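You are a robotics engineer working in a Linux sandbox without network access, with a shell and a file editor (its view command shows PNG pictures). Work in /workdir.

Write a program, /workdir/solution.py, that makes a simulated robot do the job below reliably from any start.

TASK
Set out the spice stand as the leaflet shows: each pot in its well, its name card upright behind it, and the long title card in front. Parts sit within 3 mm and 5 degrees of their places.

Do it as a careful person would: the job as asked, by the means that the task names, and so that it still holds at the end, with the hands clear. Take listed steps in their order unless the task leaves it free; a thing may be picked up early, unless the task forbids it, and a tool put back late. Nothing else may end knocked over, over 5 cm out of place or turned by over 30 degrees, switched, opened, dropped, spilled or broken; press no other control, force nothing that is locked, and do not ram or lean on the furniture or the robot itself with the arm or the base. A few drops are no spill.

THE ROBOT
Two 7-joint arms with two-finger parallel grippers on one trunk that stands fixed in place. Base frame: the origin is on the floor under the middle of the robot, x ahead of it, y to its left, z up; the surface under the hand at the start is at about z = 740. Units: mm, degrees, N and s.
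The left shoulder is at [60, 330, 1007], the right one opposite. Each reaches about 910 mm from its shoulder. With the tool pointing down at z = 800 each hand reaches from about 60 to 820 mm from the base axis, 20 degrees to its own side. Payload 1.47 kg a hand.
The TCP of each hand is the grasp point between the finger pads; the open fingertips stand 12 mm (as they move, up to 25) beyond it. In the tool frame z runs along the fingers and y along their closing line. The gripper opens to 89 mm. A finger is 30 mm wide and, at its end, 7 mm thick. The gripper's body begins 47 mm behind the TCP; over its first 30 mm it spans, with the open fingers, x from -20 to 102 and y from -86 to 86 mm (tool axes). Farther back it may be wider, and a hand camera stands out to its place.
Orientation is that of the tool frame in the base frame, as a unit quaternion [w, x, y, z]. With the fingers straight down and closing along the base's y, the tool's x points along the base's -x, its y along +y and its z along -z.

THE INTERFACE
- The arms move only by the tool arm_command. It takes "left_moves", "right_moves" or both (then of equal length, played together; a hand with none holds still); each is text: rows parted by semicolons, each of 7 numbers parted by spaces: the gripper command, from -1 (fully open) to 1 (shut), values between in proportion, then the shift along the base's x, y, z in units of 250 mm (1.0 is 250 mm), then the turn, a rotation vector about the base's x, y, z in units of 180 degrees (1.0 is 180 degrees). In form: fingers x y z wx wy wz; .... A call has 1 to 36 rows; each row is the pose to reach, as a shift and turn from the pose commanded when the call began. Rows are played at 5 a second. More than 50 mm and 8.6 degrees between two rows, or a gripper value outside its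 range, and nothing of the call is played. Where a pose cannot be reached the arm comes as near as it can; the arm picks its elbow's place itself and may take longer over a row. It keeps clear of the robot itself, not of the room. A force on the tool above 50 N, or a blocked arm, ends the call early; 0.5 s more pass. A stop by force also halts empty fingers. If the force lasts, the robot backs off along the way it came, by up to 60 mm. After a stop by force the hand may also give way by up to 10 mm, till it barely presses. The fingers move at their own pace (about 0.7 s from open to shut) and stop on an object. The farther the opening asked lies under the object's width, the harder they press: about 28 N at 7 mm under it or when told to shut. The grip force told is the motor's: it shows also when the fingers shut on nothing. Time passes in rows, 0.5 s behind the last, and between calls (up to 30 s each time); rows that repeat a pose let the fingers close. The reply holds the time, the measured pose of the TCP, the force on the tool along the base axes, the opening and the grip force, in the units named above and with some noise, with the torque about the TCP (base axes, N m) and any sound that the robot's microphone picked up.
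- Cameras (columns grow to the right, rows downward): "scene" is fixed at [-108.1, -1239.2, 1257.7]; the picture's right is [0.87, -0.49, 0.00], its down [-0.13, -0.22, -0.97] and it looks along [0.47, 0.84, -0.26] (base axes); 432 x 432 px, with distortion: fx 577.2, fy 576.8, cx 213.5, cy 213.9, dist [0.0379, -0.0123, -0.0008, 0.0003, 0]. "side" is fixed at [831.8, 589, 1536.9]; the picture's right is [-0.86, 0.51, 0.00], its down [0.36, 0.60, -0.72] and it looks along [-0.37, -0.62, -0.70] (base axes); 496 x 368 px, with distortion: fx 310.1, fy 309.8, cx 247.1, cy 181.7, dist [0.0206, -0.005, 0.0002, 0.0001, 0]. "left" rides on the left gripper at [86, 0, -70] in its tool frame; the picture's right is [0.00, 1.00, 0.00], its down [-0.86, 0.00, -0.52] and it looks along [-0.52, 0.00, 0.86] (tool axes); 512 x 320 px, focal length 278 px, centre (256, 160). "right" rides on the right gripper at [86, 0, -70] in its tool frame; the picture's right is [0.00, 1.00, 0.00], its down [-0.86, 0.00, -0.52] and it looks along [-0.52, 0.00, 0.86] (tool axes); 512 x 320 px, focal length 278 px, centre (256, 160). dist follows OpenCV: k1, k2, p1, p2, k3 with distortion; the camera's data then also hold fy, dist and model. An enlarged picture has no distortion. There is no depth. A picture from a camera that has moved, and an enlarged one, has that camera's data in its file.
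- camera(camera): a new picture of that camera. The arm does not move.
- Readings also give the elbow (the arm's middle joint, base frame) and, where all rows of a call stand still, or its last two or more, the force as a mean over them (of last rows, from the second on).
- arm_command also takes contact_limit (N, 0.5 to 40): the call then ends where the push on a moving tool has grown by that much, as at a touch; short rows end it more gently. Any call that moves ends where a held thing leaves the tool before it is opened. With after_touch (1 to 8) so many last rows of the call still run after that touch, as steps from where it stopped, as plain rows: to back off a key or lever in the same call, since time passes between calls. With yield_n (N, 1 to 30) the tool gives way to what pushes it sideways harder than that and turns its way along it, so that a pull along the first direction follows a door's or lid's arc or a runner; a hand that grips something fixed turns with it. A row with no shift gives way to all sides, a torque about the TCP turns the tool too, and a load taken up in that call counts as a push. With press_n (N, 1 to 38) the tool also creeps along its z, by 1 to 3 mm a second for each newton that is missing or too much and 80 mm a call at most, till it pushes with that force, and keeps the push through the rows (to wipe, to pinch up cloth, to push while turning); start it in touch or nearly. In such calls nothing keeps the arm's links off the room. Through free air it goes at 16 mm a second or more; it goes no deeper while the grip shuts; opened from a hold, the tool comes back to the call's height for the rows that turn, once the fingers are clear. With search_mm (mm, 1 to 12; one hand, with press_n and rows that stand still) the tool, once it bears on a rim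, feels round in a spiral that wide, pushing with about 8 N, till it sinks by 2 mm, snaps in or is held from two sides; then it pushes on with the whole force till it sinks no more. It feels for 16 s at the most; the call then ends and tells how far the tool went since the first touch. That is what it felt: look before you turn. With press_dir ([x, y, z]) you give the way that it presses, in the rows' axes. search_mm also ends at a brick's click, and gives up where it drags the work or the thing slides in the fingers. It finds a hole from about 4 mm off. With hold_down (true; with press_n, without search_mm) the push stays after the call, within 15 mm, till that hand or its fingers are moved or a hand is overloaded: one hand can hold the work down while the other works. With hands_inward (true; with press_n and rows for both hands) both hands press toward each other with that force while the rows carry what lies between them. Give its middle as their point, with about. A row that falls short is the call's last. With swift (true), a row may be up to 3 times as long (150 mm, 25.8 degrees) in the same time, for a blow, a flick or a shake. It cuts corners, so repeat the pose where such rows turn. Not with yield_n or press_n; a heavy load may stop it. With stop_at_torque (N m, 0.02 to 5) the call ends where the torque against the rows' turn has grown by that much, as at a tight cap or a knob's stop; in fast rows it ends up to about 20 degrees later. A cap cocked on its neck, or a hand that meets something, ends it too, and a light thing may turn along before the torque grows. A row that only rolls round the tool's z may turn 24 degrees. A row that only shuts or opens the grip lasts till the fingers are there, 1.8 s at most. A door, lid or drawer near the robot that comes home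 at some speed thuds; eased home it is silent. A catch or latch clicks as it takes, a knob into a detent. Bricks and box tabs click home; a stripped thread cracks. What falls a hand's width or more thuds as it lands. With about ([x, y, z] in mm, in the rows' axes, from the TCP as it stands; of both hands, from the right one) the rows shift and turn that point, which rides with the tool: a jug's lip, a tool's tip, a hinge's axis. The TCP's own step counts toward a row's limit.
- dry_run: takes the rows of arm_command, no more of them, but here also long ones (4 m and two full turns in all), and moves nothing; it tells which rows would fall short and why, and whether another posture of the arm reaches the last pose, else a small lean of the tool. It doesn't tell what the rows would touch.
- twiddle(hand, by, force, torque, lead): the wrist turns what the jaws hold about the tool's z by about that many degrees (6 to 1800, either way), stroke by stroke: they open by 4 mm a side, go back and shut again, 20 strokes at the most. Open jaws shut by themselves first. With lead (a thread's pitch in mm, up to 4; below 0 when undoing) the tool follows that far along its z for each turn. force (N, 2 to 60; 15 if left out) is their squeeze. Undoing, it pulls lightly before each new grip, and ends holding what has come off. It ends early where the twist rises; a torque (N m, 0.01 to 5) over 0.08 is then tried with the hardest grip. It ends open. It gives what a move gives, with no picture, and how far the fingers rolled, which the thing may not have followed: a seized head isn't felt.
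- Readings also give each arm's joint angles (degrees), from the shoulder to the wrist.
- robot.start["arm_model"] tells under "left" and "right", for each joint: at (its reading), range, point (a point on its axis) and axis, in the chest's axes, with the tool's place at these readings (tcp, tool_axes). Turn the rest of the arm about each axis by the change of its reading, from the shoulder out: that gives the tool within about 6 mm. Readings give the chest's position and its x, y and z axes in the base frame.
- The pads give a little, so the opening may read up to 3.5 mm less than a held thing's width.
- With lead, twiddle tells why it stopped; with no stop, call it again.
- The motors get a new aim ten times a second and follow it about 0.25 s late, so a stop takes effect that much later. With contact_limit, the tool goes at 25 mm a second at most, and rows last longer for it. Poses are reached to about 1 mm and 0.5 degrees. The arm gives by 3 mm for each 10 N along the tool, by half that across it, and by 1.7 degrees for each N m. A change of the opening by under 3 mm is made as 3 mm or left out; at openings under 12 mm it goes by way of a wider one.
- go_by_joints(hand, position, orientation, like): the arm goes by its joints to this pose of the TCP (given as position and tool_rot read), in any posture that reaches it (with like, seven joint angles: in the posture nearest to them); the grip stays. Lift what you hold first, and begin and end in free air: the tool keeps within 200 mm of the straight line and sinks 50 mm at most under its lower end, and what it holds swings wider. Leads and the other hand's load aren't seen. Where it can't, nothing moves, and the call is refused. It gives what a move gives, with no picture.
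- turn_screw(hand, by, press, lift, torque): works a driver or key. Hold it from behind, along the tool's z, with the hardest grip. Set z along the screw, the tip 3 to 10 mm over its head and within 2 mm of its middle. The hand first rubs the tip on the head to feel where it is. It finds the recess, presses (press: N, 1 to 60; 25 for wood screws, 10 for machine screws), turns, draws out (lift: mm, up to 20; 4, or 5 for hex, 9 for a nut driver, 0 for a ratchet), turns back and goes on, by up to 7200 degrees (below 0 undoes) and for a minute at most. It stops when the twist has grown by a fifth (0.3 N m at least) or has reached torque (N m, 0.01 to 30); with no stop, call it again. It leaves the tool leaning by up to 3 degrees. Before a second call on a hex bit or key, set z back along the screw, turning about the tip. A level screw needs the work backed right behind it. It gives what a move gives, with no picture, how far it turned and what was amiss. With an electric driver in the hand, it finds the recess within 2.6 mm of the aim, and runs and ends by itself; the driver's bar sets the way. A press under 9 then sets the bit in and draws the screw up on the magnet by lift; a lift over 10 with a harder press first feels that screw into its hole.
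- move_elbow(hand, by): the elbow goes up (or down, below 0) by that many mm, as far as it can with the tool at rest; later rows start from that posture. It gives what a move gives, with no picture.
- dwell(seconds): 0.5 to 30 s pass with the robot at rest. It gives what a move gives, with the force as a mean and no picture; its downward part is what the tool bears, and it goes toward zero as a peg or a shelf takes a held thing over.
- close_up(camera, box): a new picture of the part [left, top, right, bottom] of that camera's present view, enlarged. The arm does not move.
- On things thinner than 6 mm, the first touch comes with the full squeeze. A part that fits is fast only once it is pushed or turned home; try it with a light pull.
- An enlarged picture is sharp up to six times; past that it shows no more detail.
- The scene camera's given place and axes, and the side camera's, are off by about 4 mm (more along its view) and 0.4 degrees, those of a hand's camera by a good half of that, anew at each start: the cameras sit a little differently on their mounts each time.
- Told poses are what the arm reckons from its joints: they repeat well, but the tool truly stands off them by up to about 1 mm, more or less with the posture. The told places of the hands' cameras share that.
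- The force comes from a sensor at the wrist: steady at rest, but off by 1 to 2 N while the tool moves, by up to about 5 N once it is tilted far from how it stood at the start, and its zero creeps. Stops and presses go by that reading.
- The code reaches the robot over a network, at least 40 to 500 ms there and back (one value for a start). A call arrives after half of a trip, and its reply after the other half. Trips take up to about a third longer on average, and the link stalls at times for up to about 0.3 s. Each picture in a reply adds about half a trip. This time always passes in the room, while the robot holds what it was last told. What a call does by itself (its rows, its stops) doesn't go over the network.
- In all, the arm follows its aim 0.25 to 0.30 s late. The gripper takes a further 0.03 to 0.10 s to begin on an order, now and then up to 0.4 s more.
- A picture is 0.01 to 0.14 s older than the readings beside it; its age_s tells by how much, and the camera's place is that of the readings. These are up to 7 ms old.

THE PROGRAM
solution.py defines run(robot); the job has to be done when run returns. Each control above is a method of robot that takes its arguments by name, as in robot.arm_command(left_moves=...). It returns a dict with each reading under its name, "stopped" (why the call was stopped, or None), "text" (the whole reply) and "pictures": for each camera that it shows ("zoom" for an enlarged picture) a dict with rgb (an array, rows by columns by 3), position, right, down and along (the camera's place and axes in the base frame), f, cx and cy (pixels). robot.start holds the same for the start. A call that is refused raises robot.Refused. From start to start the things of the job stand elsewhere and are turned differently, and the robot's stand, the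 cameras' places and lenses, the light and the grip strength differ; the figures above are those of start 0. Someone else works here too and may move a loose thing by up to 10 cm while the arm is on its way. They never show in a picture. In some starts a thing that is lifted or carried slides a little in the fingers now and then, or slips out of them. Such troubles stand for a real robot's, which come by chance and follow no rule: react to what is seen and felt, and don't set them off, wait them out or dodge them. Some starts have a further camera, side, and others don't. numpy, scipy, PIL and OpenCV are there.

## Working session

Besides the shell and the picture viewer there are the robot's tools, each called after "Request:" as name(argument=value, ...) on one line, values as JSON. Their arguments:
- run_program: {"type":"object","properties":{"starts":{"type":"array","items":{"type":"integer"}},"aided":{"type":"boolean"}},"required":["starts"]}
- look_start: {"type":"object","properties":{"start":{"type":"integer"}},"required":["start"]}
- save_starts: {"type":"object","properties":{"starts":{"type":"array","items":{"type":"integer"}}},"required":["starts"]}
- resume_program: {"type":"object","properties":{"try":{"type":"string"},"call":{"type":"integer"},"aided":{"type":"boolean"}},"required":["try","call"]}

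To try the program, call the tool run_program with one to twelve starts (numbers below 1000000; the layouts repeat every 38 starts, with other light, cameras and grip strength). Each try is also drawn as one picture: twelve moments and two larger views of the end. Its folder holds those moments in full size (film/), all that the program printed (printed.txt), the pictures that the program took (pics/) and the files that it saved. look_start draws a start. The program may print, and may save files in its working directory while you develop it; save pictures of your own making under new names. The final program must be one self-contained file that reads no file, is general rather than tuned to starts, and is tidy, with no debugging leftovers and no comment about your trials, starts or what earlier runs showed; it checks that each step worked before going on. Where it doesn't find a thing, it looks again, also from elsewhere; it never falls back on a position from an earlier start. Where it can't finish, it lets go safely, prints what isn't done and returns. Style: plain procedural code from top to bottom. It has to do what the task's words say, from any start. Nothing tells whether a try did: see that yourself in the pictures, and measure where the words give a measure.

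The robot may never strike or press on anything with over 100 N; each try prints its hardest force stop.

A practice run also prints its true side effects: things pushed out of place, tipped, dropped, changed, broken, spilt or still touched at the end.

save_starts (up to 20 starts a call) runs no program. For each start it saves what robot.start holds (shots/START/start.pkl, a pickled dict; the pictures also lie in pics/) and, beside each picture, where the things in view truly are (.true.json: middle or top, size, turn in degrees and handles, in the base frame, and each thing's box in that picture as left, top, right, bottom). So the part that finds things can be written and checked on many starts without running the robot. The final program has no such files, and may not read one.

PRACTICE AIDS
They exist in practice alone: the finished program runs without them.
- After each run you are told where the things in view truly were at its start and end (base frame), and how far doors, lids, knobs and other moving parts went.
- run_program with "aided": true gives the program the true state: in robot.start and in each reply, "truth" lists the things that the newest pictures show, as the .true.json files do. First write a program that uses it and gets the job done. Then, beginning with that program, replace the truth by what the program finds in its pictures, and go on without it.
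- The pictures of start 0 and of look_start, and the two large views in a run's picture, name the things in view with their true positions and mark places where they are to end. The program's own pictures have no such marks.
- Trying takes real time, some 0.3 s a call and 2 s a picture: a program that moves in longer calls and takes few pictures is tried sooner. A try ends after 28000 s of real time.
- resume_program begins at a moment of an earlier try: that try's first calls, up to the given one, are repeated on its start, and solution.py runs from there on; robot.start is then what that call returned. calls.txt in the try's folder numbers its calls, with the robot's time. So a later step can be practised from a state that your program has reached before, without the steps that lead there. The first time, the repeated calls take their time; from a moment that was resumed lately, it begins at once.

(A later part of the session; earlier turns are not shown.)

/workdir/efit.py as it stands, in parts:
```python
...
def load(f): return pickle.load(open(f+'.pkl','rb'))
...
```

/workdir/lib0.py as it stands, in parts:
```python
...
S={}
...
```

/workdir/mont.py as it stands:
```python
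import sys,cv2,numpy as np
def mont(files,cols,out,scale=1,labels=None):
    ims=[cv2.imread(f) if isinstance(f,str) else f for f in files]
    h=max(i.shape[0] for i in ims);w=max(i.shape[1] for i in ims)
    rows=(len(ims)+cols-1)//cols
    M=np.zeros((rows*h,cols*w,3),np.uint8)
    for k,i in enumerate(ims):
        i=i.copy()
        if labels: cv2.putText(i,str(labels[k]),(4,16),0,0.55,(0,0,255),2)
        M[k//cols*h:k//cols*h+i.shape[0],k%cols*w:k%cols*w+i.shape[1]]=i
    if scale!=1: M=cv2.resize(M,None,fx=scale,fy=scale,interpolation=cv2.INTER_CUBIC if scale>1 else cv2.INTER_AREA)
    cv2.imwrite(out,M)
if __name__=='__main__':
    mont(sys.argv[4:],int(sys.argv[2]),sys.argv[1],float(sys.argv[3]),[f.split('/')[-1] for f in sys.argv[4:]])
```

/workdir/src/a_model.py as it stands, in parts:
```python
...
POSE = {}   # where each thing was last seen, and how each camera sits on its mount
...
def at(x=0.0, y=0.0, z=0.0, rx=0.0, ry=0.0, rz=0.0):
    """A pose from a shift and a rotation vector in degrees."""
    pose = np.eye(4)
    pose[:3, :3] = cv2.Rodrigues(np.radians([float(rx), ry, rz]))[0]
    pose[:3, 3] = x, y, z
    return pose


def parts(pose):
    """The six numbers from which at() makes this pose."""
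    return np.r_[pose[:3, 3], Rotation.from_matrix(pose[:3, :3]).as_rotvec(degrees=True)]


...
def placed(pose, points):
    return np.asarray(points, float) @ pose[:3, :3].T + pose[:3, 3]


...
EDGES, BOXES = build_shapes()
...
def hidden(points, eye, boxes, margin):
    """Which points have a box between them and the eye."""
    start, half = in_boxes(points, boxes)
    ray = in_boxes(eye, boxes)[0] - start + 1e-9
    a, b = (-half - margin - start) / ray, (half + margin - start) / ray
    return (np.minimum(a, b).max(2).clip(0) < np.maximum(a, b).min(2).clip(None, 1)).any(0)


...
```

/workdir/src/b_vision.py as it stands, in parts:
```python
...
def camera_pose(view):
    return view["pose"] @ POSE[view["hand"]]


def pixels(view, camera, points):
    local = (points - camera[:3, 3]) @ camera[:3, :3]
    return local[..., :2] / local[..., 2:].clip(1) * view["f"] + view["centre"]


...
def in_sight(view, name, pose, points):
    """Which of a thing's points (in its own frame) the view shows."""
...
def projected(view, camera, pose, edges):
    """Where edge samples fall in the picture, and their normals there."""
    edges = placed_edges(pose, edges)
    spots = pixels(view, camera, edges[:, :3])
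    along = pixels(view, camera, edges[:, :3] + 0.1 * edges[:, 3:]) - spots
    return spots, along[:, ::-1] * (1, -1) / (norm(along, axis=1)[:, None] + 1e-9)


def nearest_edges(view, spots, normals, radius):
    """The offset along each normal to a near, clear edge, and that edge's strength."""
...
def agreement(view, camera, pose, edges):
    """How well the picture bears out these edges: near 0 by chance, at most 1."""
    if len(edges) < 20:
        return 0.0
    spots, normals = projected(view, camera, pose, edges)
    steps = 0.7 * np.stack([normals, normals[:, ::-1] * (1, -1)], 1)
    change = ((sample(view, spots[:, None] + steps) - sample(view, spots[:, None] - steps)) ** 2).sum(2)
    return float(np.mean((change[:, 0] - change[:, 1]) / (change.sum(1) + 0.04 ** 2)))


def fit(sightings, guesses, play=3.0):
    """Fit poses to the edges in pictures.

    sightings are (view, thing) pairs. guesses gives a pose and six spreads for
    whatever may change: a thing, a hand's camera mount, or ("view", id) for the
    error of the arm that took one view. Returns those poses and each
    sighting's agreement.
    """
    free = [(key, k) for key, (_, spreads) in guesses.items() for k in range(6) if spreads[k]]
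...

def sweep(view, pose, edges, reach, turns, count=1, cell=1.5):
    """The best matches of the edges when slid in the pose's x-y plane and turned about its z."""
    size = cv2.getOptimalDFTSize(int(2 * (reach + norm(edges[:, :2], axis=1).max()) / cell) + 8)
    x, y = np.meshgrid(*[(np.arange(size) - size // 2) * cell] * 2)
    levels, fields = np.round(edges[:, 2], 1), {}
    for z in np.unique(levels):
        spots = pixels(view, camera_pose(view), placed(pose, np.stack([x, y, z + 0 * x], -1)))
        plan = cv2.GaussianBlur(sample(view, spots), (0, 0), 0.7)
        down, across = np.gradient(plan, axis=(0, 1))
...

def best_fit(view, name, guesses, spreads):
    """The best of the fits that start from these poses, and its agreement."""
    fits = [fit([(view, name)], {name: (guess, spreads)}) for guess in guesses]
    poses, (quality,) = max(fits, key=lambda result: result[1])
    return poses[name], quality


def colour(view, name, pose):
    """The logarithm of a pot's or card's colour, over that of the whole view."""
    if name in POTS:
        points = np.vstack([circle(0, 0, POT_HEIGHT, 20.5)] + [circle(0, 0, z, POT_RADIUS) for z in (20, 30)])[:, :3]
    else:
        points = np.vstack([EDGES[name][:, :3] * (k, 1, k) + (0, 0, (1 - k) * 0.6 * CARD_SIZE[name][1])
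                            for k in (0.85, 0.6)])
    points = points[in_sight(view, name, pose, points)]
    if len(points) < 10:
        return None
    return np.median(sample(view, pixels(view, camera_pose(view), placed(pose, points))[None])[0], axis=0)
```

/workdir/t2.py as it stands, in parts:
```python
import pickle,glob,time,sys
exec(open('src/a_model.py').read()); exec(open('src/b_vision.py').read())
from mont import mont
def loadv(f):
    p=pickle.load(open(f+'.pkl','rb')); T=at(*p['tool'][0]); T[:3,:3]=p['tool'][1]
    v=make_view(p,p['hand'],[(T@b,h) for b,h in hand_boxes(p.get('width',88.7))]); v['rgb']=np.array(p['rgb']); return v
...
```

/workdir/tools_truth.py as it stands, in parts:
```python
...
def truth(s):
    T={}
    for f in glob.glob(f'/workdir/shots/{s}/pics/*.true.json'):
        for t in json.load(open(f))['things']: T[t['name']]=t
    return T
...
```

```bash
cd /workdir && python3 - <<'E'
s=open('src/a_model.py').read()
s=s.replace("""    return (np.minimum(a, b).max(2).clip(0) < np.maximum(a, b).min(2).clip(None, 1)).any(0)
""","""    enter, leave = np.minimum(a, b).max(2).clip(0), np.maximum(a, b).min(2)
    return ((enter < leave) & (leave < 1)).any(0)
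""")
open('src/a_model.py','w').write(s)
s=open('t2.py').read()
s=s.replace("[0],12)","[0],9)")
open('t2.py','w').write(s)
E
python3 t2.py
```

```text
    [685.19  71.31 -90.51] 0.91    [672.22  72.08 -90.57] 0.44    [684.6   -2.98 -90.49] 0.71
 runs/009_start1 [685.19  71.31 -90.51] 0.91 [682.0, 75.0, 768.0] -91.0 2.4 0.1
   left [ 2.21 -1.86  1.32 -0.01  0.1  -0.09] [683.07  74.79 -90.47] [0.92 0.93 0.91 0.94 0.94 0.95] 0.3
   right [ 0.26 -2.13  3.44 -0.08 -0.14 -0.05] [682.54  75.42 -90.45] [0.93 0.93 0.92 0.95 0.94 0.93] 0.3
     pot [615.67 341.97] 0.94 0.3 turmeric pot [138. 124.  68.]
     pot [697.15 262.17] 0.93 0.9 paprika pot [113.  62.  55.]
     pot [775.05 345.71] 0.91 1.2 sumac pot [91. 68. 96.]
     pot [695.19 343.76] 0.84 0.8 salt pot [132. 134. 130.]
     pot [780.28 256.92] 0.86 0.7 oregano pot [75. 97. 67.]
     pot [626.33 154.24] 0.79 107.1  [114.  84.  51.]
     pot [617.1  260.75] 0.83 0.9 pepper pot [59. 59. 57.]
     pot [623.44  87.58] 0.68 173.5  [127.  98.  62.]
     pot [727. 148.] 0.0 117.6  None
    [ 685.68 -217.09  -85.98] 0.72    [ 673.9  -217.96   94.05] 0.61    [ 747.36 -214.26  -86.06] 0.52[686.0, -217.0, 785.0] -86.0
    [636.32 140.14   8.03] 0.32    [624.01 144.15  12.58] 0.3    [ 564.26  135.58 -177.36] 0.38
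 runs/009_start9 [ 564.26  135.58 -177.36] 0.38 [619.0, -91.0, 768.0] -87.0 3.2 0.1
   left [-0.98  0.38 -0.46 -0.09  0.24  0.21] [ 563.71  137.36 -178.13] [0.06 0.08 0.   0.   0.   0.  ] 0.2
   right [-1.31  0.14  0.9  -0.09 -0.01  0.09] [ 565.04  135.37 -177.42] [0.1  0.07 0.   0.   0.   0.  ] 0.1
     pot [553.53 177.38] 0.97 1.5 turmeric pot [153. 126.  70.]
     pot [632.5  183.25] 0.97 1.3 salt pot [152. 141. 132.]
     pot [711.91 189.05] 0.86 1.1 sumac pot [95. 68. 94.]
     pot [638.5 103. ] 0.0 3.0 paprika pot None
     pot [698.   126.59] 0.87 1.9 oregano pot [ 84. 103.  70.]
     pot [559.   95.5] 0.0 0.5 pepper pot None
     pot [542.21 183.47] 0.56 13.1  [107.  91.  72.]
     pot [619.67 187.2 ] 0.46 14.3  [102.  95.  89.]
     pot [623.25 109.54] 0.0 18.4  [74. 50. 47.]
    [ 606.46 -367.33  -91.81] 0.65    [ 594.51 -366.37  -91.82] 0.57    [ 595.44 -376.55  -86.14] 0.48[606.0, -366.0, 785.0] -92.0
    [686.75 -13.84   3.94] 0.89    [760.87  -8.91   3.81] 0.54    [670.22 213.85 165.05] 0.29
 runs/010_start17 [686.75 -13.84   3.94] 0.89 [686.0, -15.0, 768.0] 4.0 2.5 0.1
   left [-1.39 -1.7   0.08 -0.14  0.1   0.19] [685.66 -13.55   3.84] [0.89 0.94 0.9  0.91 0.94 0.91] 0.4
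   right [ 0.45  0.9  -1.72  0.08  0.02  0.02] [685.35 -15.23   3.89] [0.89 0.95 0.9  0.92 0.95 0.88] 0.3
     pot [597.6  269.68] 0.95 2.2 turmeric pot [163. 137.  72.]
     pot [660.02 173.84] 0.91 2.1 paprika pot [125.  66.  60.]
     pot [675.77 254.1 ] 0.89 1.7 salt pot [152. 146. 142.]
     pot [754.48 238.72] 0.9 2.3 sumac pot [100.  73. 101.]
     pot [738.39 158.35] 0.87 2.1 oregano pot [83. 98. 71.]
     pot [592.13 201.59] 0.76 1.8 pepper pot [68. 66. 65.]
     pot [608.5  23.5] 0.0 157.5  None
     pot [683.5  28. ] 0.0 140.8  None
     pot [718.8  235.68] 0.42 37.2  [95. 87. 95.]
    [ 690.97 -299.17  -86.43] 0.71    [ 679.17 -300.14   93.51] 0.63    [ 679.58 -306.6    93.56] 0.56[693.0, -300.0, 785.0] -87.0
    [680.69  77.48  86.22] 0.8    [669.9   87.17  86.44] 0.37    [685.42 149.83  86.39] 0.47
 runs/010_start20 [680.69  77.48  86.22] 0.8 [686.0, 74.0, 768.0] 87.0 2.4 0.1
   left [ 0.53  1.69 -2.15 -0.06 -0.52  0.42] [683.35  73.68  85.82] [0.84 0.37 0.9  0.86 0.29 0.92] 0.8
   right [-0.72  1.49  2.88  0.43  0.22  0.28] [680.44  75.16  86.69] [0.5  0.38 0.42 0.35 0.28 0.32] 0.5
     pot [577.33 350.82] 0.91 0.4 turmeric pot [157. 123.  59.]
     pot [664.17 276.66] 0.89 2.3 paprika pot [138.  68.  59.]
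     pot [736.78 366.28] 0.83 1.9 sumac pot [101.  71.  94.]
     pot [663.93 345.81] 0.86 1.2 salt pot [163. 151. 137.]
     pot [744.02 283.97] 0.88 3.2 oregano pot [ 88. 105.  69.]
     pot [585.88 269.91] 0.79 0.9 pepper pot [75. 71. 65.]
     pot [644.5 146.5] 0.0 133.2  None
     pot [706.64 149.03] 0.68 135.2  [155. 110.  66.]
     pot [640.   77.5] 0.0 199.0  None
    [ 676.17 -228.02  -82.87] 0.74    [ 664.46 -229.46  -82.84] 0.57    [ 737.47 -220.46  -82.93] 0.49[677.0, -229.0, 785.0] -83.0
    [616.83   4.49 -91.72] 0.92    [619.04  78.56 -91.71] 0.53    [700.38   1.81  87.89] 0.39
 runs/010_start24 [616.83   4.49 -91.72] 0.92 [616.0, 3.0, 768.0] -92.0 2.4 0.1
   left [-0.34 -0.71 -0.92 -0.2  -0.16 -0.08] [617.35   2.7  -91.63] [0.92 0.89 0.91 0.94 0.91 0.91] 0.4
   right [-0.01 -2.55  2.21 -0.01 -0.03  0.07] [616.44   2.78 -91.94] [0.92 0.89 0.91 0.94 0.9  0.91] 0.3
     pot [554.11 325.01] 0.94 1.1 turmeric pot [156. 126.  60.]
     pot [609.21 224.61] 0.89 1.3 paprika pot [151.  72.  65.]
     pot [631.16 303.48] 0.87 1.3 salt pot [166. 156. 149.]
     pot [708.36 282.13] 0.91 1.6 sumac pot [107.  75. 105.]
     pot [686.32 202.92] 0.9 1.7 oregano pot [ 89. 114.  75.]
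     pot [543.24 233.74] 0.84 1.3 pepper pot [80. 74. 71.]
     pot [566.63  87.77] 0.74 143.3  [163. 119.  78.]
     pot [545.43 313.81] 0.42 13.5  [113. 103.  86.]
     pot [665.5  77.5] 0.0 128.0  None
    [ 616.41 -275.33  -87.58] 0.68    [ 604.45 -275.79  -87.58] 0.56    [ 684.47 -272.46  -87.49] 0.5[617.0, -276.0, 785.0] -87.0
    [683.27 -74.26 -91.82] 0.91    [ 680.41  158.04 -179.18] 0.3    [685.65  -0.5  -91.97] 0.47
 runs/010_start31 [683.27 -74.26 -91.82] 0.91 [685.0, -76.0, 768.0] -92.0 2.6 0.1
   left [ 0.09  0.46 -2.33 -0.1   0.05  0.08] [683.82 -75.21 -91.86] [0.92 0.92 0.92 0.93 0.95 0.94] 0.4
   right [ 0.93 -1.56 -0.05  0.23 -0.12 -0.  ] [684.01 -75.2  -91.97] [0.93 0.93 0.92 0.94 0.94 0.94] 0.3
     pot [598.72 198.45] 0.96 1.4 turmeric pot [194. 176.  90.]
     pot [678.38 200.33] 0.89 1.7 salt pot [177. 179. 176.]
     pot [680.33 118.68] 0.9 1.8 paprika pot [149.  81.  74.]
     pot [749.64 191.  ] 0.86 1.7 sumac pot [107.  87. 119.]
     pot [600.49 116.6 ] 0.86 1.6 pepper pot [78. 79. 78.]
     pot [760.34 120.15] 0.82 1.7 oregano pot [ 94. 122.  86.]
     pot [584.88 199.74] 0.38 15.2  [131. 125. 104.]
     pot [724.57 130.58] 0.38 38.9  [100. 101.  92.]
     pot [630.62  18.68] 0.55 101.4  [156. 116.  73.]
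    [ 657.12 -338.92 -103.63] 0.59    [ 671.11 -341.34 -101.43] 0.72    [ 654.7  -351.46  -98.88] 0.53[673.0, -342.0, 785.0] -101.0
    [689.23 -75.91 -91.93] 0.92    [691.77  -1.82 -92.05] 0.47    [677.79 168.72 172.82] 0.23
 runs/010_start36 [689.23 -75.91 -91.93] 0.92 [692.0, -81.0, 768.0] -92.0 2.3 0.1
   left [-1.3   1.26  0.33  0.03  0.18 -0.71] [690.11 -77.93 -91.11] [0.92 0.93 0.48 0.94 0.94 0.38] 0.4
   right [-1.71 -0.84  3.32 -0.02  0.44 -0.59] [689.35 -77.36 -90.94] [0.92 0.93 0.48 0.93 0.92 0.36] 0.3
     pot [607.32 206.61] 0.95 2.7 turmeric pot [145. 119.  64.]
     pot [672.89 138.52] 0.88 3.5 paprika pot [110.  53.  49.]
     pot [670.95 211.35] 0.87 3.5 salt pot [143. 139. 136.]
     pot [758.5 194.8] 0.91 4.8 sumac pot [79. 59. 84.]
     pot [769.67 128.96] 0.83 5.0  [74. 93. 64.]
     pot [609.49 124.71] 0.84 2.8 pepper pot [58. 55. 53.]
     pot [592.43 208.93] 0.4 16.3  [102.  91.  75.]
     pot [732.73 138.35] 0.34 39.0  [84. 90. 84.]
     pot [722.62 196.68] 0.33 37.0  [88. 83. 91.]
    [ 671.88 -361.75  -94.79] 0.69    [ 660.19 -359.64  -94.77] 0.63    [ 661.14 -348.18   85.22] 0.57[671.0, -366.0, 785.0] -96.0
    [685.25  28.06 -90.27] 0.92    [678.92  34.84 -90.28] 0.51    [685.69 102.1  -90.39] 0.52
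 runs/010_start5 [685.25  28.06 -90.27] 0.92 [685.0, 27.0, 768.0] -91.0 3.2 0.1
   left [-2.9  -0.45  1.44 -0.07  0.09  0.19] [684.66  26.95 -90.5 ] [0.93 0.92 0.92 0.93 0.95 0.94] 0.4
   right [-1.02  1.53 -2.86 -0.07 -0.07  0.04] [684.38  26.32 -90.46] [0.93 0.93 0.92 0.94 0.96 0.95] 0.3
     pot [606.22 335.49] 0.94 0.9 turmeric pot [163. 133.  68.]
     pot [659.34 234.21] 0.93 0.7 paprika pot [130.  65.  56.]
     pot [682.85 312.6 ] 0.87 1.3 salt pot [156. 144. 135.]
     pot [759.67 289.86] 0.93 0.4 sumac pot [100.  70.  95.]
     pot [736.02 211.65] 0.89 1.2 oregano pot [ 85. 100.  67.]
     pot [592.27 247.45] 0.75 0.5 pepper pot [69. 63. 59.]
     pot [628.56 109.63] 0.73 128.3  [123.  81.  48.]
     pot [628.23  40.38] 0.67 196.2  [129.  86.  52.]
     pot [723.98 280.41] 0.45 37.3  [101.  93.  96.]
    [ 685.83 -246.95  -84.31] 0.73    [ 674.13 -248.43   95.68] 0.6    [ 675.01 -257.25   95.71] 0.53[687.0, -247.0, 785.0] -84.0
    [639.15  73.04 -91.91] 0.91    [723.78  70.11  88.08] 0.51    [641.65 147.41 -91.99] 0.5
 runs/010_start8 [639.15  73.04 -91.91] 0.91 [641.0, 73.0, 768.0] -92.0 2.4 0.1
   left [-0.98  2.48 -1.99 -0.01  0.31  0.08] [640.49  74.18 -91.9 ] [0.91 0.89 0.89 0.91 0.9  0.9 ] 0.4
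   right [ 0.05 -1.25 -1.54  0.31  0.21  0.17] [638.91  72.91 -92.04] [0.55 0.92 0.91 0.46 0.92 0.9 ] 0.3
     pot [607.17 383.51] 0.92 1.0 turmeric pot [170. 147.  84.]
     pot [664.81 285.05] 0.92 1.1 paprika pot [139.  73.  69.]
     pot [737.81 254.16] 0.89 1.2 oregano pot [ 91. 114.  81.]
     pot [757.6  328.53] 0.88 0.7 sumac pot [109.  81. 115.]
     pot [681.69 344.46] 0.83 1.4 salt pot [174. 171. 169.]
     pot [587.86 304.62] 0.81 0.6 pepper pot [75. 72. 71.]
     pot [588.86 154.17] 0.82 149.8  [144. 104.  67.]
     pot [586.79  85.58] 0.75 213.3  [151. 111.  73.]
     pot [686.5 146.5] 0.0 118.3  None
    [ 687.46 -201.52  -84.57] 0.72    [ 675.72 -202.68   95.46] 0.62    [ 748.82 -194.44  -84.58] 0.52[686.0, -201.0, 785.0] -85.0
```

View /workdir/v/a.png

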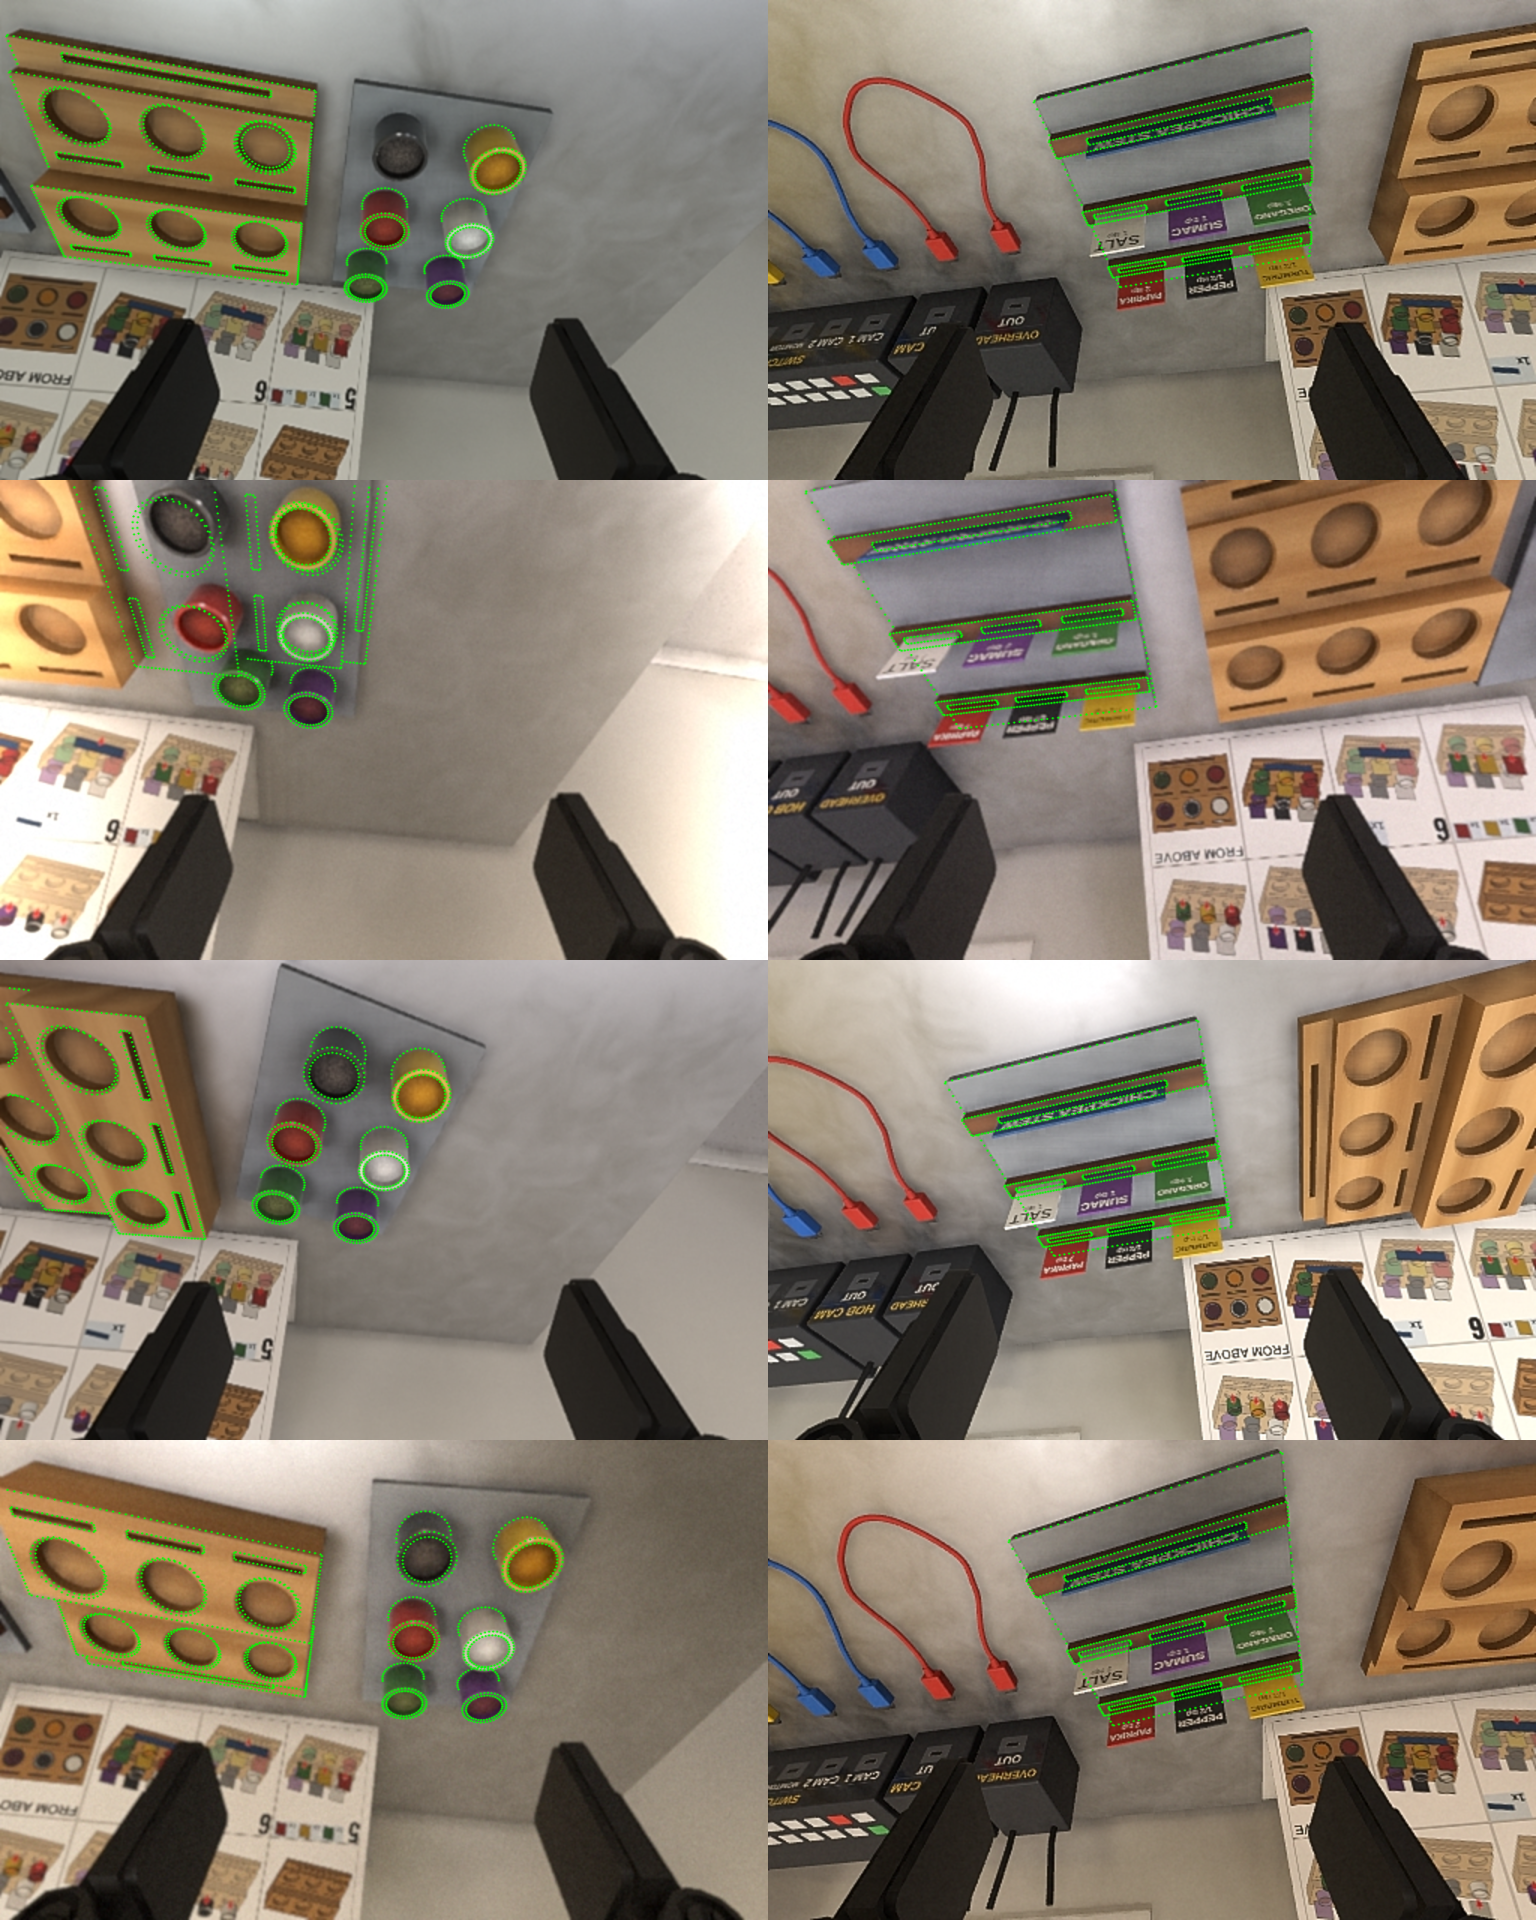

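```bash
cd /workdir && python3 - <<'E'
s=open('src/b_vision.py').read()
i=s.index('def fit('); j=s.index('def sweep(')
s=s[:i]+'''def fit(view, name, guess, spreads, play=2.5):
    """The thing's pose fitted to the picture's edges, and its agreement.

    spreads tell how far the guess may be off along and about its own axes.
    """
    camera, free = camera_pose(view), np.flatnonzero(spreads)
    prior, values = np.array(spreads, float)[free] ** -2, np.zeros(6)
    for stage, share in enumerate((1, 0.8, 0.6, 0.4, 0.25, 0, 0)):
        pose = guess @ at(*values)
        if stage in (0, 3):
            edges = EDGES[name][in_sight(view, name, pose, EDGES[name][:, :3])]
        if len(edges) < 20:
            return guess, 0.0
        radius = max(2.0, share * play * view["f"] / norm(pose[:3, 3] - camera[:3, 3]))
        spots, normals = projected(view, camera, pose, edges)
        offsets, strengths = nearest_edges(view, spots, normals, radius)
        weights = (strengths / 0.1).clip(0, 1) * (strengths > 0.015)
        nudged = [pixels(view, camera, placed(guess @ at(*(values + 1e-3 * unit)), edges[:, :3]))
                  for unit in np.eye(6)[free]]
        slopes, step = ((np.array(nudged) - spots) * normals).sum(2) / 1e-3, np.zeros(len(free))
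        for _ in range(6):
            weighted = slopes * weights / (1 + ((step @ slopes - offsets) / (radius / 4)) ** 2)
            step = np.linalg.solve(weighted @ slopes.T + np.diag(prior), weighted @ offsets - prior * values[free])
        values[free] += step
    return guess @ at(*values), agreement(view, camera, guess @ at(*values), edges)


'''+s[j:]
i=s.index('def best_fit('); j=s.index('def colour(')
s=s[:i]+'''def best_fit(view, name, guesses, spreads):
    return max((fit(view, name, guess, spreads) for guess in guesses), key=lambda result: result[1])


'''+s[j:]
s=s.replace('''    if len(edges) < 20:
        return 0.0
    spots, normals = projected(view, camera, pose, edges)
    steps = 0.7''','''    spots, normals = projected(view, camera, pose, edges)
    steps = 0.7''')
open('src/b_vision.py','w').write(s)
E
cat > t3.py <<'E'
from t2 import *
from scipy.optimize import least_squares
for d in sorted(glob.glob('runs/009*')+glob.glob('runs/010*')):
    if '22' in d: continue
    TR=pickle.load(open(d+'/truth.pkl','rb')); POSE.clear(); POSE.update(left=np.eye(4),right=np.eye(4))
    t=TR['spice stand']; S=at(t['centre'][0]+3,t['centre'][1]-3,740,rz=t['yaw'])
    print(d,t['centre'],t['yaw'])
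    for h in('left','right'):
        V=[loadv(d+'/%s_c%s'%(h,k)) for k in('0','1','2')]; F=[]
        for v in V:
            g=sweep(v,S,EDGES['stand'],14,np.arange(-2,2.1,1),1)
            F.append(best_fit(v,'stand',g,(9,9,5,1,1,3)))
        def misfit(x):
            St=S@at(x[6],x[7],rz=x[8])
            return np.concatenate([parts(inv(St)@v['pose']@at(*x[:6])@inv(v['pose'])@f[0])*(1,1,1,4,4,4) for v,f in zip(V,F)])
        r=least_squares(misfit,np.zeros(9)); POSE[h]=at(*r.x[:6])
        print('  ',h,r.x[:6],parts(S@at(r.x[6],r.x[7],rz=r.x[8]))[[0,1,5]],[round(f[1],2) for f in F],np.abs(r.fun).max().round(2),np.sqrt((r.fun**2).mean()).round(2))
v=loadv('runs/009_start1/left_s'); 
u=pixels(v,v['pose'],np.array([[615-21,342,780.]]))[0].astype(int); print(v['rgb'][u[1]-2:u[1]+3,u[0]], v['rgb'].dtype)
E
python3 t3.py
```

```text
runs/009_start1 [682.0, 75.0, 768.0] -91.0
   left [ 1.69 -1.75  1.26  0.01  0.23 -0.32] [683.14  75.18 -90.22] [0.92, 0.94, 0.91] 0.84 0.28
   right [ 2.66 -2.11  3.44 -0.08 -0.72  0.9 ] [682.49  73.9  -91.56] [0.93, 0.93, 0.92] 0.19 0.1
runs/009_start9 [619.0, -91.0, 768.0] -87.0
   left [ 0.39  0.23 -4.45  0.14  0.03  0.1 ] [617.98 -91.15 -86.99] [0.9, 0.89, 0.88] 1.01 0.38
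   right [-0.17 -0.4  -1.17 -0.01  0.16 -0.47] [619.31 -91.46 -86.58] [0.91, 0.9, 0.88] 0.32 0.13
runs/010_start17 [686.0, -15.0, 768.0] 4.0
   left [ 1.39 -1.39  0.04 -0.09 -0.56  1.25] [685.64 -15.27   2.59] [0.89, 0.94, 0.89] 0.6 0.19
   right [ 2.27  1.   -1.74  0.09 -0.43  0.74] [685.21 -16.48   3.07] [0.9, 0.95, 0.9] 0.56 0.21
runs/010_start20 [686.0, 74.0, 768.0] 87.0
   left [-1.85  3.58 -1.5   0.09  0.57 -1.5 ] [685.71  76.96  88.1 ] [0.84, 0.88, 0.9] 1.05 0.46
   right [ 1.66 -1.06  3.16 -0.05 -0.27  0.69] [686.05  73.76  86.24] [0.87, 0.91, 0.93] 0.3 0.13
runs/010_start24 [616.0, 3.0, 768.0] -92.0
   left [-0.64 -0.64 -0.98 -0.19 -0.09 -0.18] [617.48   2.86 -91.5 ] [0.92, 0.89, 0.91] 0.64 0.29
   right [ 0.15 -2.55  2.11 -0.01 -0.06  0.09] [616.41   2.84 -91.96] [0.92, 0.9, 0.91] 0.35 0.15
runs/010_start31 [685.0, -76.0, 768.0] -92.0
   left [ 1.98  0.57 -2.44 -0.08 -0.41  0.87] [683.73 -76.53 -92.8 ] [0.92, 0.92, 0.92] 0.41 0.19
   right [ 5.26 -1.46 -0.05  0.24 -1.16  1.73] [683.75 -77.99 -93.97] [0.93, 0.94, 0.93] 0.72 0.29
runs/010_start36 [692.0, -81.0, 768.0] -92.0
   left [-1.54  1.71  0.65  0.03 -0.35  0.21] [692.33 -80.4  -92.18] [0.92, 0.93, 0.93] 0.17 0.08
   right [-3.8  -0.53  3.7  -0.04  0.38 -0.39] [691.45 -78.46 -91.13] [0.92, 0.93, 0.93] 0.55 0.23
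runs/010_start5 [685.0, 27.0, 768.0] -91.0
   left [-3.84 -0.42  1.38 -0.07  0.31 -0.21] [684.68  27.57 -90.04] [0.92, 0.92, 0.92] 0.16 0.06
   right [-0.77  1.53 -2.91 -0.07 -0.15  0.18] [684.21  25.97 -90.65] [0.92, 0.93, 0.93] 0.69 0.28
runs/010_start8 [641.0, 73.0, 768.0] -92.0
   left [-2.7   3.   -2.11  0.08  0.7  -0.58] [640.63  74.73 -91.18] [0.91, 0.89, 0.89] 1.23 0.46
   right [ 0.01 -2.22 -2.32  0.38  0.22  0.15] [640.37  72.71 -92.06] [0.92, 0.92, 0.91] 0.66 0.25
[[118 100  54]
 [121 102  53]
 [123 104  52]
 [126 105  51]
 [126 105  49]] uint8
```

```bash
cd /workdir && python3 - <<'E'
import cv2,numpy as np
im=cv2.imread('runs/010_start5/left_s.png')
print(im.shape)
for name,(x,y) in dict(yellow=(338,85),red=(243,110),green=(221,146),purple=(270,165),white=(298,130),black=(265,62),board=(300,60),table=(400,120)).items():
    print(name,im[y,x,::-1])
c=cv2.resize(im[30:210,190:390],None,fx=4,fy=4,interpolation=cv2.INTER_NEAREST)
c[:40,:40]=(66,128,157); c[:40,40:80]=(59,66,130); c[:40,80:120]=(101,73,100); c[:40,120:160]=(71,104,86)
cv2.imwrite('v/a.png',c)
E
```

```text
(320, 512, 3)
yellow [147 112  52]
red [88 36 33]
green [46 63 39]
purple [64 41 67]
white [127 111 101]
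black [58 55 53]
board [130 122 120]
table [152 139 130]
```

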